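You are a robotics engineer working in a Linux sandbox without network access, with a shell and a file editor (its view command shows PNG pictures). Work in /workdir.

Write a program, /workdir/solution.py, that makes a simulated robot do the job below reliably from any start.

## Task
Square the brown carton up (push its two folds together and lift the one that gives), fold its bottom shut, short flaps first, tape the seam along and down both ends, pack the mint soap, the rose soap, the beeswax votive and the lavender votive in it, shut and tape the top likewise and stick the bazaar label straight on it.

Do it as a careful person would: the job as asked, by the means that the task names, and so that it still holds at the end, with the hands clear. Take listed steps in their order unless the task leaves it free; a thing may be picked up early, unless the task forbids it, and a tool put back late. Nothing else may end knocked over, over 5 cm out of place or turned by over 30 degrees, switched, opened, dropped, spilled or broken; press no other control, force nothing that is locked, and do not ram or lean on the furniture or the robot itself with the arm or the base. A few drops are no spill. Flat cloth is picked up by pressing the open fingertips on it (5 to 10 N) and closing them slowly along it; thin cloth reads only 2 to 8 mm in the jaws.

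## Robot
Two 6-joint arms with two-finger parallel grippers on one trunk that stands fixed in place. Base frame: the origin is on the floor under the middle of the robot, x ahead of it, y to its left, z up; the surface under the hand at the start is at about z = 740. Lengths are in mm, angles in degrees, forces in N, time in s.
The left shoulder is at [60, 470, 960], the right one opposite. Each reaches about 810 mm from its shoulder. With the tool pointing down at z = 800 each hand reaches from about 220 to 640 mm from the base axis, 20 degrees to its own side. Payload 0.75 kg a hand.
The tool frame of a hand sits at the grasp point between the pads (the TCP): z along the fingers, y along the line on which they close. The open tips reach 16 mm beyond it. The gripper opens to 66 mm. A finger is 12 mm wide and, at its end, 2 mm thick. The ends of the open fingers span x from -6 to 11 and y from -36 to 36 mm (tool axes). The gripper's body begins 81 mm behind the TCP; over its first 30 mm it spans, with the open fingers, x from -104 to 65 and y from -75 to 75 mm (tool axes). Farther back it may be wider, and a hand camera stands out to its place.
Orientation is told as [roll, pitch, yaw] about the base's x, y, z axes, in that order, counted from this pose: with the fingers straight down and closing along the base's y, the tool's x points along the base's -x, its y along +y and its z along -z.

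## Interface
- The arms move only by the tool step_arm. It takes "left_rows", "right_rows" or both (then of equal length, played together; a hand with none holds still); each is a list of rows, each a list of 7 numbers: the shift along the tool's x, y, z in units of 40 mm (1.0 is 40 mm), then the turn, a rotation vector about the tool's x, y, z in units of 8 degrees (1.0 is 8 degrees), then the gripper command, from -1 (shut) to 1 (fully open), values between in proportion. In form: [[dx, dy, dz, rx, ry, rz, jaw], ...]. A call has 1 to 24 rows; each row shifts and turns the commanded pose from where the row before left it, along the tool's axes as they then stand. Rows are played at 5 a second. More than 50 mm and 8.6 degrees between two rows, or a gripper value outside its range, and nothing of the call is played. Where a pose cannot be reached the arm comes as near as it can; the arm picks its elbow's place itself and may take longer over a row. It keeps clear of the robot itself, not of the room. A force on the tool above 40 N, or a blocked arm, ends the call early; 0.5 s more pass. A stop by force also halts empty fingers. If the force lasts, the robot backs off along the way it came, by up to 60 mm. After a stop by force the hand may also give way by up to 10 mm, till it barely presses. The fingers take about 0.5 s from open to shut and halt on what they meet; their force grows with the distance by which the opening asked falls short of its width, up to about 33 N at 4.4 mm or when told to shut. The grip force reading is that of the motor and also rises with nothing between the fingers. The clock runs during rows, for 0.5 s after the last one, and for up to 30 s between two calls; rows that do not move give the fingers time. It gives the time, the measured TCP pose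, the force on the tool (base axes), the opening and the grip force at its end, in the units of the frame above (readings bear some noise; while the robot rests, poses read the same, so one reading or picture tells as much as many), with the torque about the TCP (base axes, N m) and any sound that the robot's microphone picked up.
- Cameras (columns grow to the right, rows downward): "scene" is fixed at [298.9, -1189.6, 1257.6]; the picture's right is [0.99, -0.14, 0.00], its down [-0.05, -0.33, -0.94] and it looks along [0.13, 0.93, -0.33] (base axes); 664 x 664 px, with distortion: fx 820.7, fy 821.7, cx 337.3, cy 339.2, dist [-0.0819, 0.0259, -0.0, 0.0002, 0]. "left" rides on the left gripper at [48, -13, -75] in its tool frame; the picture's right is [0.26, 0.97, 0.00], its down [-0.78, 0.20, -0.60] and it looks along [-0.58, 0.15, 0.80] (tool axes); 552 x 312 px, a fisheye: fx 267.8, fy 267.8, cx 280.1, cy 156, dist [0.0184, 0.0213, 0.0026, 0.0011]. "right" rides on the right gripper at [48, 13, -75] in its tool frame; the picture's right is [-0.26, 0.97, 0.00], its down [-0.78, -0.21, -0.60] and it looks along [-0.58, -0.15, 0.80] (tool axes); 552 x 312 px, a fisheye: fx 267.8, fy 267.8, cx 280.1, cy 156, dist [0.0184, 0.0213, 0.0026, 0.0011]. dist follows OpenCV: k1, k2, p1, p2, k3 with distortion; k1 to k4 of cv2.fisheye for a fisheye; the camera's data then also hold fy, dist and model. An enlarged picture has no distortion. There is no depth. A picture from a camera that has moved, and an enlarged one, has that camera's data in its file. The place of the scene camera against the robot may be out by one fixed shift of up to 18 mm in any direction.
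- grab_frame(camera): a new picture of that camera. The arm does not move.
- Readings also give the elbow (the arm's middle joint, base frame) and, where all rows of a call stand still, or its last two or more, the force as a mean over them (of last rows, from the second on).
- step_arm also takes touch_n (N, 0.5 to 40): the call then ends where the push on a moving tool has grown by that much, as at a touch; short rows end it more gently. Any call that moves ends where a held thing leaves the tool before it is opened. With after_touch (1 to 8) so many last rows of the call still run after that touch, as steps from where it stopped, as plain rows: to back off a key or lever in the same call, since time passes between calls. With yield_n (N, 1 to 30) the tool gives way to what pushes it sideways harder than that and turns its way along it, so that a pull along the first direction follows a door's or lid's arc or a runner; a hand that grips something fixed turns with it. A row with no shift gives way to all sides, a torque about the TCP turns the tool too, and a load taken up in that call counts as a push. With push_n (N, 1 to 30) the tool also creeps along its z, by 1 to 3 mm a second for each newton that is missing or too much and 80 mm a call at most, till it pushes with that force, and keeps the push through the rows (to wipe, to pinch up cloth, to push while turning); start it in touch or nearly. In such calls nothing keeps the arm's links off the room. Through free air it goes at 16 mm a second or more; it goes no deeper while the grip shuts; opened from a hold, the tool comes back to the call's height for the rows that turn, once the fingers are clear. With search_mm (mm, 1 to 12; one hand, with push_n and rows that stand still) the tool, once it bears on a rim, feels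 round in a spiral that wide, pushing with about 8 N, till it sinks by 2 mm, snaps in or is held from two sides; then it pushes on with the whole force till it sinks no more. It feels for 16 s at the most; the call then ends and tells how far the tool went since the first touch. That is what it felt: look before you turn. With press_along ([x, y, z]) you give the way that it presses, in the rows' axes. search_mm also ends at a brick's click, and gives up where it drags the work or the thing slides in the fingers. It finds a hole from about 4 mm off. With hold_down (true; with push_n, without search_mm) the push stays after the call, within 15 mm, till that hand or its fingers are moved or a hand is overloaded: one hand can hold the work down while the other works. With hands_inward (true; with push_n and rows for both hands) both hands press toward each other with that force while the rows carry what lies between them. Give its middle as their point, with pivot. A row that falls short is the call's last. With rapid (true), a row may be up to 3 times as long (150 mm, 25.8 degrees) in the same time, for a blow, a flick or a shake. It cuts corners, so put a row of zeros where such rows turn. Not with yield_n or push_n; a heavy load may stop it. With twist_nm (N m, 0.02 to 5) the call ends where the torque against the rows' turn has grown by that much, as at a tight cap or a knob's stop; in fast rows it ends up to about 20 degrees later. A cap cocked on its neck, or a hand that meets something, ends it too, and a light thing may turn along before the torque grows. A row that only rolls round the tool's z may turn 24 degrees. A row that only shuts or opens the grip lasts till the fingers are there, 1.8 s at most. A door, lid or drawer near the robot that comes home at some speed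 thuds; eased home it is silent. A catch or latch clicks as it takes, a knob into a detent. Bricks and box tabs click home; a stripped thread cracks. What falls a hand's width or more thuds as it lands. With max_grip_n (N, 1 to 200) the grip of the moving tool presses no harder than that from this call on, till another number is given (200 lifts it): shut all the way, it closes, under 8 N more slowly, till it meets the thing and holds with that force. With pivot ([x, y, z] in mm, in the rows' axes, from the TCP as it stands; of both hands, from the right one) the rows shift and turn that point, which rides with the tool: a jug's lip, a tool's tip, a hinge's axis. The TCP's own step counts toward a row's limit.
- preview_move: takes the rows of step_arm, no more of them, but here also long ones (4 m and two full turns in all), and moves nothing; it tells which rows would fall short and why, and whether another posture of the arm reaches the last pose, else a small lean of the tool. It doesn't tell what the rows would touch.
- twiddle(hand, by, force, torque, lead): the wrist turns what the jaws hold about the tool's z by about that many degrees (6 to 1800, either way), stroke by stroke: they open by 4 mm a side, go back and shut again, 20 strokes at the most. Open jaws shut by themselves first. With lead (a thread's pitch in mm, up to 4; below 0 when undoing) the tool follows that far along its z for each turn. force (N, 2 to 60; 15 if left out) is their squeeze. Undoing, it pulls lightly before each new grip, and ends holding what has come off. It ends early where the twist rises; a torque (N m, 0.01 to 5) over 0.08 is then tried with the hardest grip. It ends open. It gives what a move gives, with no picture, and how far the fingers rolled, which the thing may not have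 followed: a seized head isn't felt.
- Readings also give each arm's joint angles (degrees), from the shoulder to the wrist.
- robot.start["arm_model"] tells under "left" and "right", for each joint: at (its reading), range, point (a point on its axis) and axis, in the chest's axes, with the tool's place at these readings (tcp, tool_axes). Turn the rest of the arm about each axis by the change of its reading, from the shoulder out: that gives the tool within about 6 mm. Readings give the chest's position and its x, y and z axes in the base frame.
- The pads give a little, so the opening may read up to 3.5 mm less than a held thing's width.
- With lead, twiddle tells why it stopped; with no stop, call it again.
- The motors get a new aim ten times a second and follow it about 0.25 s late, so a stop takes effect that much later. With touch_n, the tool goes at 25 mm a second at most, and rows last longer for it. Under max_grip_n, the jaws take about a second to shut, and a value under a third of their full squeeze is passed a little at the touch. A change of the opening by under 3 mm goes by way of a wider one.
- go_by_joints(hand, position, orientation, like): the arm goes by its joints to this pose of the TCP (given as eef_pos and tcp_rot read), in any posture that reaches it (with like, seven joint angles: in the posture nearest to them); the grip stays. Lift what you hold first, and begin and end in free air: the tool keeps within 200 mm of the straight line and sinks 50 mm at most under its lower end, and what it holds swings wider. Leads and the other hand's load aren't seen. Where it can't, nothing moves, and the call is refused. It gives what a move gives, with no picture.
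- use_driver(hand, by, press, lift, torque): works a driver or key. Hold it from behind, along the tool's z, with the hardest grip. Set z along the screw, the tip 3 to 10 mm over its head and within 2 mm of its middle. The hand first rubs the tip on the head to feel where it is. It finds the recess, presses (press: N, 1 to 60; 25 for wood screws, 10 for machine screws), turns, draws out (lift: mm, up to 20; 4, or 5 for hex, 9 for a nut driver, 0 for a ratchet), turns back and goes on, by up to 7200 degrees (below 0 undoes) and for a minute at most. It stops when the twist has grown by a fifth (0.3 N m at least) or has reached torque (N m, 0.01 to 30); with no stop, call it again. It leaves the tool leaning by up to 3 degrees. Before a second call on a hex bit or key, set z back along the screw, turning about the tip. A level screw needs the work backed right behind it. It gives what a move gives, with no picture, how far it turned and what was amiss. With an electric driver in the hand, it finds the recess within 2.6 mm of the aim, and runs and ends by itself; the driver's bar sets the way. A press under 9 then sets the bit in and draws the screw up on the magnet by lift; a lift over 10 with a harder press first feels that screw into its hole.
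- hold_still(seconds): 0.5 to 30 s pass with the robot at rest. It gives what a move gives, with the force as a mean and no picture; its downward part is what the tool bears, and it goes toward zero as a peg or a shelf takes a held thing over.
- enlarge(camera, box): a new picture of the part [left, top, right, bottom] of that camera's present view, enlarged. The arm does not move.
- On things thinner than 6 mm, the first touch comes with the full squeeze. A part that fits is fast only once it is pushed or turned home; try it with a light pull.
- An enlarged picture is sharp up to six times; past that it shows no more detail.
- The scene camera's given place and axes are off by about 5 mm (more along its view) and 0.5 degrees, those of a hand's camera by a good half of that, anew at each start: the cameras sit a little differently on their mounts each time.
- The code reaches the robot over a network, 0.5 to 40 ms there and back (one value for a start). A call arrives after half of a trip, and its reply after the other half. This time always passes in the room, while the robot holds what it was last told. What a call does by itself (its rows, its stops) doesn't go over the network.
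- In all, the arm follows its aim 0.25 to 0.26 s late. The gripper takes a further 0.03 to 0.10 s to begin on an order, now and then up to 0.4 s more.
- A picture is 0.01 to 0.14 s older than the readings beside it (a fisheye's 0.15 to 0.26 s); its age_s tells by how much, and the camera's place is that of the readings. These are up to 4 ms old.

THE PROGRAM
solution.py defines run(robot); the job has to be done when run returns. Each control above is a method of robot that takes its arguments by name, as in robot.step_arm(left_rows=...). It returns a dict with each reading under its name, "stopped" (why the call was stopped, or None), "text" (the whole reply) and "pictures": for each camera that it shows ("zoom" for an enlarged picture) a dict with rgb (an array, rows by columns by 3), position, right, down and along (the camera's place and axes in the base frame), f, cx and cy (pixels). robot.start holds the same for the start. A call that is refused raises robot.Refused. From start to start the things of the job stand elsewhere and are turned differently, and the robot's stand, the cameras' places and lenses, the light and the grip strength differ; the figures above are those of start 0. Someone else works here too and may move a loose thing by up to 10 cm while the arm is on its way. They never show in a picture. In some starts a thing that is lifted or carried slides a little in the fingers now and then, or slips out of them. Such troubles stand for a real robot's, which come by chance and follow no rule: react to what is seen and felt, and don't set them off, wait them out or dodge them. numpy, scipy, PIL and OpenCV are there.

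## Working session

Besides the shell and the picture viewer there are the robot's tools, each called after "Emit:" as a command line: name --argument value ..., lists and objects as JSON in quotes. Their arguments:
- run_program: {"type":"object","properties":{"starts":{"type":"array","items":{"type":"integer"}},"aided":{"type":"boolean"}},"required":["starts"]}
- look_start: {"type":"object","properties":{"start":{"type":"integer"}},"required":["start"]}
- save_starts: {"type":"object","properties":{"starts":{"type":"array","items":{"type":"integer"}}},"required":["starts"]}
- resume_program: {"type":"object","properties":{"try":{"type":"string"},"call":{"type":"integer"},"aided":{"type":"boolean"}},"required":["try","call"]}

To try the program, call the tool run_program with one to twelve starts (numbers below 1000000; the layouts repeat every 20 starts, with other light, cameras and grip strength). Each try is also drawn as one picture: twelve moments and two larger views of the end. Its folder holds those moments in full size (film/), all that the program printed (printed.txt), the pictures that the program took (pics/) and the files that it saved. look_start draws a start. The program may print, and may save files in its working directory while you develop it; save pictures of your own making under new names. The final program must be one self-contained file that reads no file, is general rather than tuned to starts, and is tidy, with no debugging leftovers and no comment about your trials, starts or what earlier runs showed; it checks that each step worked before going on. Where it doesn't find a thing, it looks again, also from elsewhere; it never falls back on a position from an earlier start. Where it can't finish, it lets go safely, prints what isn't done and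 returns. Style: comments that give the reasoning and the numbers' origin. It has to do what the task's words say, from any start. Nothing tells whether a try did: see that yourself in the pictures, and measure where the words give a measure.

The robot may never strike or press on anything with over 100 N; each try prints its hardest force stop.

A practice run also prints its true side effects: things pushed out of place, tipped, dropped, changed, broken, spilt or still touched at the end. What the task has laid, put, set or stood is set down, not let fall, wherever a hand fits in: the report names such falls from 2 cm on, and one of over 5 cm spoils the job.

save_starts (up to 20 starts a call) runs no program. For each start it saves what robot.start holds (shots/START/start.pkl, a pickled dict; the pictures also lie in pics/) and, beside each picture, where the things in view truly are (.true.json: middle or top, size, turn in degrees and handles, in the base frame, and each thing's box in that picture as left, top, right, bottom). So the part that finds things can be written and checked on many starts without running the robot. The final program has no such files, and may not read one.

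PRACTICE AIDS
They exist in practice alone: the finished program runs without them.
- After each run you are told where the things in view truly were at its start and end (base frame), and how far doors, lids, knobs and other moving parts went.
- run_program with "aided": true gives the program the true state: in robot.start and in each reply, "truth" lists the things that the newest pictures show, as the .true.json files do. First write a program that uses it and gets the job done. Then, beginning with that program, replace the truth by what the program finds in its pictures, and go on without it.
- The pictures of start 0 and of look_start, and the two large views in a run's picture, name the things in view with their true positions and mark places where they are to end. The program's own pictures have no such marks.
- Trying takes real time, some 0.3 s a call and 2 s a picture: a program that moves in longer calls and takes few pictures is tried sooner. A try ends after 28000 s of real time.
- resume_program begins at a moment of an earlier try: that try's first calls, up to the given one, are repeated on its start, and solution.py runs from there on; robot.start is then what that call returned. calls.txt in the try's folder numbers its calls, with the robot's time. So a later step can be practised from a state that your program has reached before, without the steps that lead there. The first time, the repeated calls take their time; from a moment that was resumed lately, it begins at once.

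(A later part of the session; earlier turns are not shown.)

```bash
cd /workdir && ls && wc -l fin/*.py && cat mk.sh last.sh dev.py && cat fin/01kin.py fin/02room.py
```

```text
__pycache__
an.py
dev.py
dry.py
exp.py
fin
fl.py
flib.py
fp.py
gunx.py
last.sh
lay.py
lb.py
lib.py
mk.sh
mont.py
pics
pk.py
runs
shots
solution.py
sq.py
src
start0
tp.py
ut.py
  160 fin/01kin.py
   98 fin/02room.py
  254 fin/03see.py
  283 fin/04arm.py
  158 fin/05things.py
  160 fin/06find.py
  125 fin/07goods.py
  256 fin/08open.py
  145 fin/09flaps.py
 1639 total
#!/bin/bash
# mk.sh exp.py [checkpoint file]
(cat fin/*.py dev.py; echo "STATE = '$([ -n "$2" ] && cat $2)'"; cat $1) > solution.py; python3 -m py_compile solution.py && echo ok $2
#!/bin/bash
rm -f pics/a.png; N=$(ls runs | tail -1 | cut -c1-3); date +%H:%M
for D in $(ls -dv runs/${N}_*); do echo "## $D" $(tail -1 $D/calls.txt | cut -c1-30); tail -${T:-200} $D/log.txt | cut -c1-${W:-220}; tail -4 $D/printed.txt | cut -c1-200; done
ls runs/${N}_*/s[0-9]*.jpg >/dev/null 2>&1 && python3 mont.py pics/a.png ${1:-4} ${2:-480} runs/${N}_*/s[0-9]*.jpg


import pickle, base64, time, zlib
np.set_printoptions(suppress=True, linewidth=200, precision=1)
LOG = open('log.txt', 'w'); REC = open('rec.pkl', 'wb'); VIEWS = open('views.pkl', 'wb')
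def log(*a): print(*a, file=LOG, flush=True)
Base = [c for c in list(globals().values()) if isinstance(c, type) and issubclass(c, Body)][-1]
class Dev(Base):
    def __init__(s, robot):
        s.n = 0; s.truth = {}; s.fresh = set(); s.stage = ''; s.t = 0
        for t in robot.start.get('truth') or []: s.truth[t['name']] = t
        super().__init__(robot)
    def call(s, name, **k):
        s.n += 1
        r = super().call(name, **k); s.t = r.get('t', s.t)
        pickle.dump((s.n, name, k, {a: x for a, x in r.items() if a not in ('pictures', 'arm_model', 'text')}), REC); REC.flush()
        if r.get('pictures'): s.fresh = set(t['name'] for t in r.get('truth') or [])
        for t in r.get('truth') or []: s.truth[t['name']] = t
        if r.get('stopped'): log(f'  [{s.n}] STOP', r['stopped'][:80])
        if name == 'grab_frame' and k['camera'] != 'scene':
            h = k['camera']
            pickle.dump(dict(n=s.n, stage=s.stage, hand=h, pic=r['pictures'][h], truth=copy.deepcopy(s.truth), fresh=s.fresh,
                             arms={a.hand: (a.reading, a.opening, np.concatenate(a.errors)) for a in s.arms.values()}), VIEWS); VIEWS.flush()
        return r
    def save(s, tag):
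        """checkpoint for resume"""
        d = {k: v for k, v in s.__dict__.items() if k not in ('robot', 'arms', 'left', 'right', 'room')}
        plain = lambda v: ('Carton', v.__dict__) if isinstance(v, Carton) else ('Box', tuple(v)) if isinstance(v, Box) else ('Errors', tuple(v)) if isinstance(v, Errors) else ('Row', tuple(v)) if isinstance(v, Row) else ('', v)
        state = ({k: plain(v) for k, v in d.items()}, {n: [plain(x) for x in bs] for n, bs in s.room.items()}, {h: {k: plain(v) for k, v in a.__dict__.items()} for h, a in s.arms.items()})
        open(f'ck_{s.n}_{tag}.txt', 'w').write(base64.b64encode(zlib.compress(pickle.dumps(state))).decode()); log(f'[{s.n}] t={s.t:.0f} == {tag}')
    def load(s, text):
        def full(kind, v):
            if kind == 'Carton': c = Carton.__new__(Carton); c.__dict__.update(v); return c
            return globals()[kind](*v) if kind else v
        d, room, arms = pickle.loads(zlib.decompress(base64.b64decode(text)))
        s.__dict__.update({k: full(*v) for k, v in d.items()}); s.room.clear(); s.room.update({n: [full(*x) for x in bs] for n, bs in room.items()})
        for h, a in s.arms.items(): a.__dict__.update({k: full(*v) for k, v in arms[h].items()}); a.read(s.robot.start)
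    def snap(s, name, centre, half=230):
        if not hasattr(s, 'scene'): s.scene = {k: v for k, v in s.call('grab_frame', camera='scene')['pictures']['scene'].items() if k != 'rgb'}
        c = s.scene; d = centre - vec(*c['position']); d = vec(d @ c['right'], d @ c['down'], d @ c['along']); px = d[:2] / d[2] * c['f'] + vec(c['cx'], c['cy'])
        r = min(c['f'] * half / norm(d), 331); px = np.clip(px, r, 663 - r)
        im = s.call('enlarge', camera='scene', box=[int(a) for a in (*(px - r), *(px + r))])['pictures']['zoom']['rgb']
        cv2.imwrite(f's{s.n:03d}_{name}.jpg', np.asarray(im)[..., ::-1])
    def tell(s, tag=''):
        T = s.truth; g = lambda n, k='now': T.get('brown carton ' + n, {}).get(k, np.nan)
        log(f'[{s.n}] t={s.t:.0f} {tag} | inside', np.array(g('inside', 'centre')), g('inside', 'yaw'), 'tilt', g('inside', 'tilt'), 'walls', [g(n + ' wall') for n in ('left', 'right', 'back')],
            'bottom', [g(n + ' bottom flap') for n in ('left', 'right', 'front', 'back')], 'top', [g(n + ' top flap') for n in ('left', 'right', 'front', 'back')])
def guarded(f):
    def run(robot):
        b = Dev(robot)
        if STATE: b.load(STATE)
        try: f(b)
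        except Trouble as e: log(f'[{b.n}] TROUBLE', b.stage, e); b.snap('trouble', vec(420, -200, 820), 380)
        except Exception: import traceback; log(traceback.format_exc()[-900:])
    return run
"""Makes up the brown carton, packs it, tapes it and labels it.

The hand cameras first measure the arms' own errors against the flat carton. From then on every step is
planned from a fresh look, done, and checked by sight, sound or feel before the next one begins.
Lengths are in mm, angles in degrees, forces in N.
"""
import copy
import math
import re
from collections import namedtuple
from itertools import product

import cv2
import numpy as np
from scipy.spatial.transform import Rotation


class Trouble(Exception):
    """A step that cannot go on; the message tells what was seen or felt."""


# ---------------------------------------------------------------- geometry

X, Y, Z = np.eye(3)
NIL = np.zeros(3)
DOWN = np.diag([-1.0, 1.0, -1.0])      # the tool's axes at roll = pitch = yaw = 0
SIDE = {"left": 1.0, "right": -1.0}


def vec(*values):
    return np.array(values, float)


def norm(v):
    return np.linalg.norm(v, axis=-1)


def unit(v):
    return v / norm(v)


def sind(deg):
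    return math.sin(math.radians(deg))


def cosd(deg):
    return math.cos(math.radians(deg))


def wrap(deg, period=360.0):
    return (deg + period / 2) % period - period / 2


def heading(deg):
    return vec(cosd(deg), sind(deg), 0)


def azimuth(v):
    return np.degrees(np.arctan2(v[..., 1], v[..., 0]))


def level(p, z):
    return vec(p[0], p[1], z)


def from_rotvec(v):
    return cv2.Rodrigues(np.radians(v))[0]


def rotvec(R):
    return np.degrees(Rotation.from_matrix(R).as_rotvec() if np.trace(R) < 0 else cv2.Rodrigues(R)[0].ravel())


def turn(axis, deg):
    """The rotation about a unit axis; a stack of them for an array of angles."""
    if np.isscalar(deg):
        return from_rotvec(axis * deg)
    x, y, z = axis
    K, a = np.array([[0, -z, y], [z, 0, -x], [-y, x, 0]]), np.radians(deg)[..., None, None]
    return np.eye(3) + np.sin(a) * K + (1 - np.cos(a)) * (K @ K)


def aim(az, lean, roll=0.0):
    """Tool axes with the fingers leaning from straight down toward azimuth az, then rolled.

    Unrolled, the jaws close level, with the small camera below and the big bracket on top.
    """
    return turn(Z, az) @ turn(Y, -lean) @ DOWN @ turn(Z, roll)


def tcp(tip, R):
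    """The tool's place when the middle of the fingertips is at tip."""
    return tip - R[:, 2] * 16


# ---------------------------------------------------------------- the arms' kinematics

# Link lengths and joint ranges as arm_model gives them.
UPPER, UPPER_BEND, FORE, HAND = math.hypot(60, 300), math.degrees(math.atan2(60, 300)), 300.0, 199.8
Q_LOW, Q_HIGH = vec(-175, -104, 2, -175, -105, -175), vec(175, 70, 178, 175, 126, 175)
FLANGE = turn(Y, -90) @ DOWN


def shoulder(hand):
    return vec(60, 470 * SIDE[hand], 960)


def chain(hand, q):
    """The elbow, the wrist, the six joint axes and the tool's axes, for one posture or a stack of them."""
    s, (q1, q2, q3, q4, q5, q6) = -SIDE[hand], np.transpose(q)
    R1 = turn(Z, s * q1)
    elbow = shoulder(hand) + R1 @ turn(Y, q2) @ vec(60, 0, 300)
    R3 = R1 @ turn(Y, q2 + q3 - 90)
    R5 = R3 @ turn(X, s * q4) @ turn(Y, q5)
    axes = s * R1 @ Z, R1 @ Y, R1 @ Y, s * R3 @ X, R5 @ Y, s * R5 @ X
    return elbow, elbow + R3 @ X * FORE, axes, R5 @ turn(X, s * q6) @ FLANGE


def tool_pose(hand, q):
    _, wrist, _, R = chain(hand, q)
    return wrist + R @ Z * HAND, R


def postures(hand, p, R):
    """Joint angles (elbow up) for both ways of the wrist, for one pose or a stack; NaN out of reach."""
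    s = -SIDE[hand]
    w = p - R @ Z * HAND - shoulder(hand)
    d = norm(w)
    d = np.where((60 < d) & (d < UPPER + FORE), d, np.nan)
    rise = np.degrees(np.arcsin(w @ Z / d))
    at_shoulder = np.degrees(np.arccos((UPPER ** 2 + d * d - FORE ** 2) / (2 * UPPER * d)))
    at_elbow = np.degrees(np.arccos((UPPER ** 2 + FORE ** 2 - d * d) / (2 * UPPER * FORE)))
    q1, q2, q3 = azimuth(w), 90 - rise - at_shoulder - UPPER_BEND, 180 - at_elbow + UPPER_BEND
    M = turn(Y, np.asarray(90 - q2 - q3)) @ turn(Z, -q1) @ R @ FLANGE.T
    q5 = np.degrees(np.arccos(np.clip(M[..., 0, 0], -1, 1)))
    q4, q6 = np.degrees([np.arctan2(M[..., 1, 0], -M[..., 2, 0]), np.arctan2(M[..., 0, 1], M[..., 0, 2])])
    return np.array([np.transpose([s * q1, q2, q3, s * q4, q5, s * q6]),
                     np.transpose([s * q1, q2, q3, s * wrap(q4 + 180), -q5, s * wrap(q6 + 180)])])


def nearest_posture(hand, p, R, like):
    found = [q for q in postures(hand, p, R) if np.all(q > Q_LOW + 1) and np.all(q < Q_HIGH - 1)]
    return min(found, key=lambda q: np.abs(q - like).sum(), default=None)


def follow(hand, way):
    """(strain, postures) of the easier way of the wrist along straight legs; strain is inf if neither does."""
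    places, axes = [way[0].p[None]], [way[0].R[None]]
    for a, b in zip(way, way[1:]):
        v = rotvec(a.R.T @ b.R)
        t = np.linspace(0, 1, math.ceil(max(norm(b.p - a.p) / 25, norm(v) / 8, 0.1)) + 1)[1:]
        places.append(a.p + (b.p - a.p) * t[:, None])
        axes.append(a.R @ turn(v / max(norm(v), 1e-9), norm(v) * t))
    best = (math.inf, None)
    for qs in postures(hand, np.concatenate(places), np.concatenate(axes)):
        if np.all((qs > Q_LOW + 6) & (qs < Q_HIGH - 6)) and np.all(np.abs(np.diff(qs, axis=0)) < 40):
            # A stretched elbow and a straight wrist are where the arm follows worst.
            strain = max((45 - qs[:, 2].min()) / 15, (28 - np.abs(qs[:, 4]).min()) / 15, 0.2 * (qs[0, 4] < 0))
            best = min(best, (strain, qs), key=lambda found: found[0])
    return best


# ---------------------------------------------------------------- keeping clear of things

Box = namedtuple("Box", "p R half round", defaults=(False,))      # a round one is a cylinder about its z
TABLE_Z = 740.0


def block(centre, yaw, size, is_round=False):
    return Box(vec(*centre), turn(Z, yaw), vec(*size) / 2, is_round)


def moved(boxes, p, R):
    return [box._replace(p=p + R @ box.p, R=R @ box.R) for box in boxes]


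def box_gaps(box, points):
    d = np.abs((points - box.p) @ box.R)
    if box.round:
        d = np.stack([norm(d[..., :2]), 0 * d[..., 0], d[..., 2]], -1)
    d = d - box.half
    return norm(np.maximum(d, 0)) + np.minimum(d.max(-1), 0)


def hand_balls(hand, jaw):
    """Balls (x, y, z, radius) in the tool's frame that cover the hand, as measured on enlarged pictures."""
    balls = [(48, -13 * SIDE[hand], -75, 18), (-55, 0, -128, 20), (-92, 9, -114, 21), (-92, -9, -114, 21),
             (0, 0, -130, 35), (0, 0, -165, 33), (0, 0, -200, 38)]
    for s in (-1, 1):
        y = jaw / 2
        balls += [(2, s * (y + 1), 10, 6), (2, s * (y + 4), -6, 11), (0, s * (y + 5), -72, 16)]
        for x in (-1, 1):
            balls += [(7 * x, s * (y + 10), -28, 12), (16 * x, s * (y + 13), -52, 14),
                      (18 * x, s * 20, -96, 18), (12 * x, s * 58, -96, 18)]
    return np.array(balls, float)


def arm_balls(hand, qs, carried):
    """Centres and radii of the balls round a forearm, its hand and what that carries, for a stack of postures."""
    elbow, wrist, _, R = chain(hand, np.atleast_2d(qs))
    on_hand = (wrist + R @ Z * HAND)[:, None] + carried[:, :3] @ R.transpose(0, 2, 1)
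    on_arm = elbow[:, None] + (wrist - elbow)[:, None] * np.arange(7)[:, None] / 7
    return np.concatenate([on_hand, on_arm], 1), np.concatenate([carried[:, 3], np.full(7, 36.0)])


class Room(dict):
    """The things to keep clear of, as lists of boxes by name."""

    def __init__(self):
        # The robot's own stand ends 172 ahead of its middle and is 833 high.
        super().__init__(table=[block((600, 0, TABLE_Z - 200), 0, (2000, 3000, 400))],
                         stand=[block((-128, 0, 633), 0, (600, 1400, 400))])

    def gaps(self, hand, qs, carried, other=None, skip=()):
        """The least gap to each thing (and to the other arm's balls), for each posture."""
        points, radii = arm_balls(hand, qs, carried)
        found = {name: np.min([(box_gaps(box, points) - radii).min(1) for box in boxes], 0)
                 for name, boxes in self.items() if not name.startswith(tuple(skip))}
        if other is not None:
            found["other arm"] = (norm(points[:, :, None] - other[0]) - radii[:, None] - other[1]).min((1, 2))
        return found

    def route(self, hand, start, goal, carried, other, margin=28.0):
        """Postures to pass through from start to goal with that margin, which dwindles only near the ends."""
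        weight = vec(1, 1, 0.8, 0.3, 0.45, 0.25)      # about how far each joint moves the hand
        ends = np.array([start, goal])
        at_ends = np.array(list(self.gaps(hand, ends, carried, other).values()))
        end_points = arm_balls(hand, ends, carried)[0]

        def free(qs):
            gaps = np.array(list(self.gaps(hand, qs, carried, other).values()))
            away = norm(arm_balls(hand, qs, carried)[0][:, None] - end_points).max(-1)
            return np.all(gaps >= np.minimum(margin, (at_ends[:, None] - 3 + 0.15 * away).min(-1)), axis=0)

        def length(*qs):
            return sum(norm((b - a) * weight) for a, b in zip(qs, qs[1:]))

        def joined(a, b):
            return free(np.linspace(a, b, int(length(a, b) / 1.5) + 2)).all()

        if joined(start, goal):
            return [goal]
        rng = np.random.default_rng(0)
        for spread in (10, 20, 35):
            vias = start + (goal - start) * rng.uniform(-0.1, 1.1, (300, 1)).clip(0, 1)
            vias = np.clip(vias + rng.normal(0, spread, (300, 6)), Q_LOW + 8, Q_HIGH - 8)
            vias = vias[vias[:, 2] > 30]
            firsts, lasts = [], []
            for q in sorted(vias[free(vias)], key=lambda via: length(start, via, goal))[:80]:
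                reached, leads_on = joined(start, q), joined(q, goal)
                if reached and leads_on:
                    return [q, goal]
                firsts += [q] * int(reached)
                lasts += [q] * int(leads_on)
            for a, b in sorted(product(firsts, lasts), key=lambda pair: length(start, *pair, goal))[:80]:
                if joined(a, b):
                    return [a, b, goal]
        return None
```

```bash
cd /workdir && cat fin/03see.py fin/04arm.py
```

```text
# ---------------------------------------------------------------- pictures

# Hue, saturation and the play in hue of each colour, once the table's grey is made neutral.
COLOURS = {"card": (34, 0.43, 15), "green": (130, 0.26, 35), "pink": (338, 0.24, 24), "yellow": (48, 0.68, 14),
           "violet": (270, 0.30, 28), "red": (2, 0.62, 14), "tape": (30, 0.72, 9)}


def ramp(x, low, high):
    return np.clip((x - low) / (high - low), 0, 1)


class View:
    """A hand camera's fisheye picture: turns points of the base frame into pixels, and pixels into colours."""

    def __init__(self, picture, hand, read_p, read_R, read_q):
        self.hand, self.read = hand, (read_p, read_R, read_q)
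        u, _, vt = np.linalg.svd(np.column_stack([picture["right"], picture["down"], picture["along"]]))
        self.p, self.R = vec(*picture["position"]), u @ vt
        self.mount = read_R.T @ (self.p - read_p), read_R.T @ self.R
        self.f, self.c = vec(picture["f"], picture["fy"]), vec(picture["cx"], picture["cy"])
        self.k = picture["dist"]
        self.rgb = np.ascontiguousarray(picture["rgb"])
        # The nearly grey parts, mostly the table, tell the colour cast and the exposure.
        some = self.rgb[::4, ::4].reshape(-1, 3).astype(np.float32)
        some = some[(some.max(1) > 90) & (some.max(1) < 245) & (some.min(1) > 0.85 * some.max(1))]
        grey = np.median(some, 0) if len(some) > 200 else np.float32([170, 170, 170])
        self.hsv = cv2.split(cv2.cvtColor(self.rgb / grey, cv2.COLOR_RGB2HSV))
        self.blind = np.zeros(self.rgb.shape[:2], bool)
        self.maps = {}

    def corrected(self, errors):
        """The same picture, from where the camera truly was if its arm has those errors."""
        view = copy.copy(self)
        p, R = errors.true_pose(self.hand, *self.read)
        view.p, view.R = p + R @ (self.mount[0] + errors.camera), R @ from_rotvec(errors.tilt) @ self.mount[1]
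        return view

    def pixels(self, points):
        c = (points - self.p) @ self.R
        r = np.maximum(norm(c[..., :2]), 1e-9)
        a = np.minimum(np.arctan2(r, c[..., 2]), 1.5)
        a = a * np.polyval([*self.k[::-1], 1], a * a)
        return c[..., :2] * (a / r)[..., None] * self.f + self.c

    def hide(self, centres, radii):
        """Marks the robot's own black parts, which lie within those balls, as telling nothing."""
        cover = np.zeros(self.blind.shape, np.uint8)
        for pixel, distance, radius in zip(self.pixels(centres), norm(centres - self.p), radii + 9):
            if distance > radius:
                cv2.circle(cover, pixel.astype(int), int(self.f[0] * math.asin(radius / distance)), 1, -1)
        _, s, v = self.hsv
        black = cover & ((v < 0.22) | (v < 0.62) & (s < 0.27))
        self.blind |= cv2.dilate(black, np.ones((3, 3))) > 0

    def colour(self, name):
        """How well each pixel matches a colour, from 0 to 1; NaN where the robot is in the way."""
        if name not in self.maps:
            h, s, v = self.hsv
            if name == "black":
                match = ramp(v, 0.85, 0.5) * ramp(s, 0.45, 0.3)
            elif name == "white":
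                match = ramp(v, 0.6, 1.35) * ramp(s, 0.3, 0.15)
            elif name == "shade":      # no match, but the brightness, in which a step of 8 % makes an edge
                match = 2.5 * np.log(v + 0.05)
            elif name == "table":
                match = ramp(np.abs(v - 1), 0.45, 0.3) * ramp(s, 0.15, 0.09)
            else:
                hue, saturation, play = COLOURS[name]
                match = ramp(s / saturation, 0.25, 0.85) * np.exp(-(wrap(h - hue) / play) ** 4) * ramp(v, 0.12, 0.25)
                if name in ("green", "pink"):
                    match = self.with_glare(match * ramp(s, 0.6, 0.5))
            self.maps[name] = np.where(self.blind, np.nan, match).astype(np.float32)
        return self.maps[name]

    def with_glare(self, match):
        """Glare bleaches a soap's top, which still belongs to the coloured sides that it adjoins."""
        glare = ((self.rgb.max(2) > 250) | (self.hsv[2] > 1.35)) & (self.hsv[1] < 0.22)
        count, labels, stats, _ = cv2.connectedComponentsWithStats(np.uint8(glare))
        border = np.bincount(labels[cv2.dilate(np.uint8(match > 0.5), np.ones((3, 3))) > 0], minlength=count)
        adjoins = (border > np.sqrt(stats[:, cv2.CC_STAT_AREA])) & (np.arange(count) > 0)
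        return np.maximum(match, adjoins[labels])

    def sample(self, name, points):
        """That colour's match at a grid of points."""
        return sample(self.colour(name), self.pixels(points))


def sample(image, pixels):
    pixels = pixels.astype(np.float32)
    return cv2.remap(image, pixels[..., 0], pixels[..., 1], cv2.INTER_LINEAR, borderValue=math.nan)


# ---------------------------------------------------------------- fitting outlines to pictures

SQUARE = np.array([(1, 1), (-1, 1), (-1, -1), (1, -1)], float)
CIRCLE = np.array([(cosd(a), sind(a)) for a in np.arange(0, 360, 22.5)]) * 1.01
Fit = namedtuple("Fit", "x share count doubt")


def faces(box):
    """A box's cross-section, and the normals and distances of its faces: the sides, then top and bottom."""
    corners = (CIRCLE if box.round else SQUARE) * box.half[:2]
    normals = np.cross(np.roll(corners, -1, 0) @ [X, Y] - corners @ [X, Y], Z)
    normals /= norm(normals)[:, None]
    return corners, np.vstack([normals, Z, -Z]), np.r_[(normals[:, :2] * corners).sum(1), box.half[2], box.half[2]]


def first_hit(boxes, eye, points):
    """Where the lines from the eye through the points first meet a box: 1 is at the point, inf is nowhere."""
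    found = np.full(points.shape[:-1], np.inf)
    for box in boxes:
        _, normals, distances = faces(box)
        rate = (points - eye) @ box.R @ normals.T
        t = (distances - normals @ box.R.T @ (eye - box.p)) / np.where(np.abs(rate) < 1e-9, 1e-9, rate)
        enter, leave = np.where(rate < 0, t, 0).max(-1), np.where(rate > 0, t, np.inf).min(-1)
        found = np.where(enter < leave, np.minimum(found, enter), found)
    return found


def placed(boxes, index, local):
    places, axes = np.array([box.p for box in boxes]), np.array([box.R for box in boxes])
    return places[index] + np.einsum("nij,nj->ni", axes[index], local)


def outline(view, boxes, screens=(), inner=False, pitch=6.0):
    """Points about pitch pixels apart on the outline of the boxes, where no screen hides it.

    With inner, they lie instead on the edges at which one box stands in front of another.
    Gives each point's box, its place in that box's frame, and the outward direction in the picture.
    """
    index, local, along = [np.zeros(0, int)], [np.zeros((0, 3))], [np.zeros((0, 3))]
    for i, box in enumerate(boxes):
        corners, normals, distances = faces(box)
        facing = normals @ box.R.T @ (view.p - box.p) > distances
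        sides, step = facing[:-2], pitch * norm(view.p - box.p) / view.f[0]
        top, bottom = (corners @ [X, Y] + Z * z for z in (box.half[2], -box.half[2]))
        # An edge is on the outline where just one of its two faces is turned to the camera.
        seen = np.r_[sides != facing[-2], sides != facing[-1], sides != np.roll(sides, 1)]
        starts = np.vstack([top, bottom, bottom])[seen]
        runs = np.vstack([np.roll(top, -1, 0), np.roll(bottom, -1, 0), top])[seen] - starts
        counts = (norm(runs) / step + 0.75).astype(int)
        edge = np.repeat(np.arange(len(runs)), counts)
        t = (np.arange(len(edge)) - (np.cumsum(counts) - counts)[edge] + 0.5) / counts[edge]
        index.append(np.full(len(edge), i))
        local.append(starts[edge] + runs[edge] * t[:, None])
        along.append(runs[edge] @ box.R.T)
    index, local, along = map(np.concatenate, (index, local, along))
    points = placed(boxes, index, local)
    sight = points - view.p
    out = np.cross(along, sight)      # one pixel outward
    out *= (np.sign((out * (points - placed(boxes, index, 0 * local))).sum(1))
            * norm(sight) / view.f[0] / np.maximum(norm(out), 1e-9))[:, None]
    beside = first_hit(boxes, view.p, points + out * vec(0.4, 3)[:, None, None])
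    keep = (np.isfinite(beside) & (beside > 1 + 10 / norm(sight)) if inner else np.isinf(beside)).all(0)
    keep &= (first_hit(screens, view.p, points + out * vec(-3, 3)[:, None, None]) > 0.99).all(0)
    keep &= sight @ view.R[:, 2] > 0.3 * norm(sight)
    pixels = view.pixels(points)
    normal = (view.pixels(points + along / 100) - pixels)[:, ::-1] * (1, -1)
    normal *= (np.sign(((view.pixels(points + out) - pixels) * normal).sum(1)) / np.maximum(norm(normal), 1e-9))[:, None]
    return index[keep], local[keep], normal[keep]


def edges(image, pixels, normals, reach, either_way):
    """How far out along each normal the image drops most steeply, and by how much (NaN where it is hidden)."""
    steps, n = np.arange(-reach - 3, reach + 4), 2 * reach + 1
    values = sample(image, pixels[:, None] + normals[:, None] * steps[:, None])
    drop = sum(w * (values[:, 3 - k:3 - k + n] - values[:, 3 + k:3 + k + n]) for k, w in ((1, 0.4), (2, 0.4), (3, 0.2)))
    hidden, drop = np.isnan(drop[:, reach]), np.nan_to_num(np.tanh(np.abs(drop)) if either_way else drop)
    best = np.argmax(drop * (1 - 0.5 * (steps[3:-3] / (reach + 1)) ** 2), 1).clip(1, n - 2)
    a, b, c = (drop[np.arange(len(drop)), best + k] for k in (-1, 0, 1))
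    return best - reach + np.clip((c - a) / np.maximum(2 * (2 * b - a - c), 1e-6), -1, 1), np.where(hidden, np.nan, b)


def fit(model, guess, spread, reaches=(24, 24, 12, 12, 6, 6, 3, 3), start=None):
    """Moves the parameters till the model's outlines lie on the edges of their colours.

    model(parameters) lists (view, colour, boxes, screens); spread is how far each parameter may well lie from
    the guess. Each pass seeks edges within its reach in pixels. Also gives the share of the visible outline
    that ends on an edge, the number of such points, and each parameter's standard error.
    """
    guess, spread = vec(*guess), vec(*spread)
    x = vec(*(guess if start is None else start))
    for reach in reaches:
        marks, visible = {}, 0
        for i, (view, colour, boxes, screens) in enumerate(model(x)):
            index, local, normal = outline(view, boxes, screens, colour == "shade")
            if len(index):
                pixels = view.pixels(placed(boxes, index, local))
                offset, drop = edges(view.colour(colour), pixels, normal, reach, colour == "shade")
                good = drop > 0.2
                visible += np.isfinite(drop).sum()
                if good.any():
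                    marks[i] = [a[good] for a in (index, local, normal, (pixels * normal).sum(1) + offset, drop)]
        if not marks:
            return Fit(x, 0.0, 0, spread)

        def misses(parameters):
            parts = model(parameters)
            return np.concatenate([(parts[i][0].pixels(placed(parts[i][2], index, local)) * normal).sum(1) - goal
                                   for i, (index, local, normal, goal, _) in marks.items()])

        miss, strength = misses(x), ramp(np.concatenate([mark[4] for mark in marks.values()]), 0, 0.6)
        slope = np.column_stack([(misses(x + nudge) - miss) * 50 for nudge in np.diag(spread / 50)])
        step = np.zeros(len(x))
        for scale in reach * vec(1, 0.6, 0.4, 0.3, 0.3):
            # Far misses count little; and as neighbours err together, each counts as good to half the reach.
            weight = strength / (1 + ((miss + slope @ step) / scale) ** 2) ** 2 / (reach / 2) ** 2
            firmness = slope.T @ (slope * weight[:, None]) + np.eye(len(x))
            step = -np.linalg.solve(firmness, slope.T @ (weight * miss) + (x - guess) / spread)
        x = x + step * spread
    count = int((np.abs(miss + slope @ step) < 1.5).sum())
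    return Fit(x, min(1.0, count / max(visible, 1)), count, np.sqrt(np.diag(np.linalg.inv(firmness))) * spread)


CELL = 5.0      # the maps of the table, over all that the arms can reach, have cells this wide
CELLS = np.stack(np.meshgrid(np.arange(150, 850, CELL), np.arange(-800, 500, CELL), indexing="ij"), -1) @ [X, Y]


def chart(views, colour, z):
    """A map of where the views show a colour at height z, and of where they show anything."""
    total, seen = np.zeros((2, *CELLS.shape[:2]), np.float32)
    for view in views:
        match = view.sample(colour, CELLS + Z * z)
        # Near, steep views count most.
        weight = np.isfinite(match) * ((view.p[2] - z) / norm(CELLS + Z * z - view.p) ** 2 * 300) ** 3
        total += weight * np.nan_to_num(match)
        seen += weight
    return total / (seen + 1e-3), seen / (seen + 1e-3)


def search(views, parts, yaws, near=None, within=150.0):
    """(score, x, y, yaw) where coloured parts, given about the origin, best match the table's maps.

    A part scores by how much more of its colour lies on it than in a 20 mm band round it.
    """
    span = CELL * np.arange(-50, 51)
    grid = np.stack(np.meshgrid(span, span, indexing="ij"), -1) @ [X, Y]
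    heights = [np.mean([box.p[2] + np.abs(box.R[2]) @ box.half for box in boxes]) for _, boxes, _ in parts]
    maps = [chart(views, colour, z) for (colour, _, _), z in zip(parts, heights)]
    allowed = True if near is None else norm(CELLS - level(near, 0)) < within
    best = (-math.inf, 0.0, 0.0, 0.0)
    for yaw in yaws:
        score = 0.0
        for (_, boxes, _), (match, seen) in zip(parts, maps):
            gaps = np.min([box_gaps(box, grid + Z * box.p[2]) for box in moved(boxes, NIL, turn(Z, yaw))], 0)
            for sign, stencil in ((1, gaps < 1), (-1, (gaps > 5) & (gaps < 25))):
                sums = [cv2.filter2D(a, -1, np.float32(stencil / stencil.sum()), borderType=cv2.BORDER_CONSTANT)
                        for a in (match, seen)]
                score = score + (sign * sums[0] - 0.3 * (1 - sums[1])) / len(parts)
        cell = np.unravel_index(np.argmax(np.where(allowed, score, -9)), score.shape)
        best = max(best, (float(score[cell]), *CELLS[cell][:2], float(yaw)))
    return best


# ---------------------------------------------------------------- driving the arms

# The joints' friction and give, from readings in free air and against the table.
DEAD_BAND = vec(0.14, 0.62, 0.4, 0.2, 0.22, 0.2)      # how far a joint trails its command
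SAG = vec(0, -0.8, -0.42, 0, 0, 0)                    # what the arm's own weight adds to that
STIFF = vec(72, 330, 280, 40, 80, 20)                 # N m a radian
ROW_MM, ROW_DEG = 36.0, 6.2      # a row's limits (50 mm, 8.6 degrees), less room for the lead on friction
OPEN, SHUT = 66.0, 0.0

# A wanted pose with the jaws' opening and the force to push with; what is left out stays as it was.
Row = namedtuple("Row", "p R jaw push q", defaults=(None,) * 5)
STAY = Row()
Plan = namedtuple("Plan", "hand way qs gap worth")


def tip_row(tip, R, jaw=None, push=None):
    return Row(tcp(tip, R), R, jaw, push)


class Errors(namedtuple("Errors", "joints shift camera tilt")):
    """How an arm truly differs from its readings: its joints' zeros, its shoulder's place and its camera's mount."""

    @classmethod
    def of(cls, x):
        return cls(*np.split(x, [6, 9, 12]))

    def true_pose(self, hand, p, R, q):
        (p0, R0), (p1, R1) = tool_pose(hand, q), tool_pose(hand, q + self.joints)
        return p + p1 - p0 + self.shift, R1 @ R0.T @ R


class Arm:
    """One arm: where it truly is (at, axes), what is wanted (p, R, q), and the command sent to get that."""

    def __init__(self, hand, reply):
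        self.hand, self.errors = hand, Errors.of(np.zeros(15))
        self.bias, self.push, self.load = SAG.copy(), NIL, np.zeros((0, 4))
        self.jaw = min(OPEN, reply[hand + "_opening"])
        self.read(reply)
        self.restart(*self.neutral())

    def read(self, reply):
        h = self.hand
        self.reading = (vec(*reply[h + "_eef_pos"]),
                        Rotation.from_euler("xyz", reply[h + "_tcp_rot"], degrees=True).as_matrix() @ DOWN,
                        np.delete(vec(*reply[h + "_joint angles"]), 2))
        self.opening = reply[h + "_opening"]
        self.correct(self.errors)

    def correct(self, errors):
        self.errors = errors
        self.at, self.axes = errors.true_pose(self.hand, *self.reading)
        self.joints = self.reading[2] + errors.joints

    @property
    def tip(self):
        return self.at + self.axes[:, 2] * 16

    def pose(self, q):
        p, R = tool_pose(self.hand, q)
        return p + self.errors.shift, R

    def posture(self, p, R, like):
        return nearest_posture(self.hand, p - self.errors.shift, R, like)

    def command(self, q, lead=0.0):
        return tool_pose(self.hand, q - self.errors.joints + self.bias + lead)

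    def neutral(self):
        """The command that would hold the tool where it stands."""
        q = self.posture(self.at, self.axes, self.joints)
        return self.command(self.joints if q is None else q)

    def restart(self, p, R):
        """The command is known to be this pose; what is wanted is where the tool stands."""
        self.sent, self.push = (p, R), NIL
        self.p, self.R, self.q = self.at, self.axes, self.joints
        q = nearest_posture(self.hand, p, R, self.reading[2])
        self.lead = np.zeros(6) if q is None else np.clip((q - self.reading[2] - self.bias) / DEAD_BAND, -1, 1)

    def resync(self):
        """After a move through free air: the command must be the one that leaves the tool here."""
        q = self.posture(self.at, self.axes, self.joints)
        self.p, self.R, self.q = self.at, self.axes, self.joints if q is None else q
        self.sent = self.command(self.q, self.lead * DEAD_BAND)

    def balls(self, jaw=None):
        return np.vstack([hand_balls(self.hand, max(self.jaw, self.opening) if jaw is None else jaw), self.load])

    def filled(self, way):
        """The way from the wanted pose on, with nothing left out."""
        rows = [Row(self.p, self.R, self.jaw, self.push)]
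        for row in way:
            rows.append(Row(*(old if new is None else new for old, new in zip(rows[-1], row))))
        return rows

    def glide(self, start, goal, jaw, speed):
        """Rows that turn all joints evenly to a posture, which also passes the wrist's dead point."""
        marks = np.linspace(0, 1, 41)
        places, axes = self.pose(start + (goal - start) * marks[:, None])
        spins = np.array([norm(rotvec(a.T @ b)) for a, b in zip(axes, axes[1:])])
        cost = np.maximum(norm(np.diff(places, axis=0)) / min(ROW_MM, speed / 5), spins / ROW_DEG)
        total = np.r_[0, np.cumsum(np.maximum(cost, np.abs(goal - start).max() / 40 / 12) + 1e-6)]
        ts = np.interp(np.linspace(0, total[-1], math.ceil(total[-1]) + 1)[1:], total, marks)
        return [Row(*self.pose(q), jaw, NIL, q) for q in start + (goal - start) * ts[:, None]]

    def steps(self, rows):
        """Each wanted row with its posture, its lead on the friction and its command."""
        last, lead, steps = self.q, self.lead, []
        for row in rows:
            q = self.posture(row.p, row.R, last) if row.q is None else row.q
            if q is None or np.abs(q - last).max() > 45:
                raise Trouble(f"the {self.hand} arm cannot reach {np.round(row.p)} that way")
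            lead = np.clip(lead + (q - last) / 0.12, -1, 1)
            # To push, each joint is told to go on by as much as it gives under that force.
            elbow, wrist, axes, _ = chain(self.hand, q)
            levers = row.p - np.array([shoulder(self.hand)] * 2 + [elbow] + [wrist] * 3)
            give = np.degrees(np.cross(axes, levers) @ row.push / 1000 / STIFF)
            steps.append((row._replace(q=q), lead, self.command(q, lead * DEAD_BAND + give)))
            last = q
        return steps

    def encode(self, steps):
        """The steps as step_arm takes them, and the commands that they come to within its limits."""
        (p0, R0), rows, commands = self.sent, [], []
        for row, _, (p, R) in steps:
            shift, spin = R0.T @ (p - p0), rotvec(R0.T @ R)
            shift, spin = shift * 49.5 / max(norm(shift), 49.5), spin * 8.5 / max(norm(spin), 8.5)
            p0, R0 = p0 + R0 @ shift, R0 @ from_rotvec(spin)
            rows.append([float(a) for a in (*shift / 40, *spin / 8, np.clip(row.jaw / 33 - 1, -1, 1))])
            commands.append((p0, R0))
        return rows, commands

    def played(self, steps, commands, stop):
        if not stop:
            (self.p, self.R, self.jaw, self.push, self.q), self.lead, _ = steps[-1]
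            self.sent = commands[-1]
            return
        named = re.search(r"row (\d+)", stop)
        k = min(int(named.group(1)), len(steps)) - 1 if named else len(steps) - 1
        self.jaw = steps[k][0].jaw
        self.restart(*self.neutral())      # after a stop, the command is the measured pose


class Body:
    """The robot's calls, with both arms' true poses kept in the base frame."""

    def __init__(self, robot):
        self.robot, self.room, self.heard = robot, Room(), ""
        self.arms = {hand: Arm(hand, robot.start) for hand in SIDE}
        self.left, self.right = self.arms.values()

    def call(self, name, **arguments):
        try:
            reply = getattr(self.robot, name)(**arguments)
        except self.robot.Refused as refusal:
            raise Trouble(f"a call was refused: {refusal}") from refusal
        if "left_eef_pos" in reply:
            for arm in self.arms.values():
                arm.read(reply)
        self.heard += f"{reply.get('heard') or ''} "
        return reply

    def play(self, rows, may_stop=False, **options):
        """Plays wanted rows for one hand or both. A stop is Trouble, or else its reason is returned."""
        steps = {hand: self.arms[hand].steps(some) for hand, some in rows.items()}
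        for i in range(0, max(map(len, rows.values())), 24):
            coded = {hand: self.arms[hand].encode(some[i:i + 24]) for hand, some in steps.items()}
            stop = self.call("step_arm", **{hand + "_rows": coded[hand][0] for hand in rows}, **options)["stopped"]
            for hand in rows:
                self.arms[hand].played(steps[hand][i:i + 24], coded[hand][1], stop)
            if stop and may_stop:
                return stop
            if stop:
                raise Trouble(f"the {' and '.join(rows)} hand was stopped: {stop}")
        return None

    def together(self, ways, speed=60.0, **options):
        """Moves the hands along straight legs, leg by leg in step."""
        rows = {hand: [] for hand in ways}
        ways = [self.arms[hand].filled(way) for hand, way in ways.items()]
        for legs in zip(*(zip(way, way[1:]) for way in ways)):
            spins = [rotvec(a.R.T @ b.R) for a, b in legs]
            n = math.ceil(max(*(norm(b.p - a.p) / min(ROW_MM, speed / 5) for a, b in legs),
                              *(norm(spin) / ROW_DEG for spin in spins), 1) - 1e-6)
            for some, (a, b), spin in zip(rows.values(), legs, spins):
                some += [Row(a.p + (b.p - a.p) * t, a.R @ from_rotvec(spin * t), b.jaw, a.push + (b.push - a.push) * t)
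                         for t in np.arange(1, n + 1) / n]
        return self.play(rows, **options)

    def move(self, hand, *way, **options):
        return self.together({hand: way}, **options)

    def other(self, hand):
        """The balls round the other arm."""
        arm = self.left if hand == "right" else self.right
        points, radii = arm_balls(arm.hand, arm.q, arm.balls())
        return points[0], radii

    def choose(self, hand, options, jaw=SHUT, skip=(), enough=20.0, other=None):
        """Of several (way, merit), the one that the arm follows best and with most room; None if it reaches none."""
        best, balls = None, self.arms[hand].balls(jaw)
        for way, merit in sorted(options, key=lambda option: -option[1]):
            if best and merit + enough <= best.worth:
                break
            way = self.arms[hand].filled(way)[1:] if any(row.p is None or row.R is None for row in way) else way
            strain, qs = follow(hand, way)
            if qs is not None and not (best and merit + enough - 20 * strain <= best.worth):
                # The table's height is known well, so the hand may come 15 mm nearer to it than to other things.
                gap = min(gaps.min() + 15 * (name == "table")
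                          for name, gaps in self.room.gaps(hand, qs, balls, other, skip).items())
                # A millimetre of overlap weighs three times as much as one of spare room.
                worth = merit + min(gap, enough) + 2 * min(gap, 0) - 20 * strain - norm(qs[0] - self.arms[hand].q) / 100
                if not best or worth > best.worth:
                    best = Plan(hand, way, qs, gap, worth)
        return best

    def go(self, hand, row, like=None, speed=200.0):
        """Goes to a pose through free air, round what stands in the room."""
        arm = self.arms[hand]
        jaw = arm.jaw if row.jaw is None else row.jaw
        goal = arm.posture(row.p, row.R, arm.q if like is None else like)
        for _ in range(3):
            balls = arm.balls(max(jaw, arm.opening))
            vias = goal is not None and self.room.route(hand, arm.q, goal, balls, self.other(hand))
            if not vias:
                raise Trouble(f"the {hand} arm finds no way to {np.round(row.p)}")
            rows = [each for a, b in zip([arm.q] + vias, vias) for each in arm.glide(a, b, jaw, speed)]
            self.play({hand: rows + rows[-1:]})
            if norm(arm.at - row.p) < 12 and np.abs(arm.joints - goal).max() < 4:
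                return
            arm.resync()
        raise Trouble(f"the {hand} arm stays short of {np.round(row.p)}")

    def settle(self, *hands):
        """In free air: takes out what is left between the wanted pose and the true one."""
        for _ in range(3):
            arms = [arm for arm in map(self.arms.get, hands) if norm(arm.p - arm.at) > 1.5]
            if not arms:
                return
            for arm in arms:
                error = arm.q - arm.joints
                off = np.abs(error) > 0.14
                # Only a joint that was pulled the right way and fell short shows a lasting load.
                arm.bias += np.where(off & (arm.lead * error > 0), np.clip(error, -1, 1), 0)
                arm.lead = np.where(off, np.sign(error), arm.lead)
            self.together({arm.hand: [STAY] for arm in arms})

    def begin(self, plan, what):
        """Goes to the start of a planned way and returns that way."""
        if plan is None:
            raise Trouble(f"no way is found to {what}")
        self.go(plan.hand, plan.way[0], plan.qs[0])
        self.settle(plan.hand)
        return plan.way

    def feel(self, hand, direction, reach, step=3.0, lag=3.0):
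        """Steps along a direction and tells whether the hand was held up; it is left pressing by about lag mm.

        Friction makes the force reading jump by 10 N in free air, so a touch is told by the tool falling
        behind its command instead; and as a joint may stick for one step, it has to do so twice.
        """
        arm = self.arms[hand]
        behind = [(arm.p - arm.at) @ direction] * 3
        for _ in range(math.ceil(reach / step) + 2):
            if self.move(hand, Row(arm.p + direction * step), may_stop=True):
                return True
            behind.append((arm.p - arm.at) @ direction)
            excess = behind[-1] - np.median(behind[-5:-2])
            if excess > max(lag, 1.3 * step) and min(np.diff(behind[-3:])) > 0.5 * step:
                self.move(hand, Row(arm.p - direction * (excess - lag)))
                return True
        return False

    def look(self, hand):
        arm = self.arms[hand]
        view = View(self.call("grab_frame", camera=hand)["pictures"][hand], hand, *arm.reading).corrected(arm.errors)
        for each in self.arms.values():
            points, radii = arm_balls(each.hand, each.joints, hand_balls(each.hand, each.opening))
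            view.hide(points[0], radii)
        return view
```

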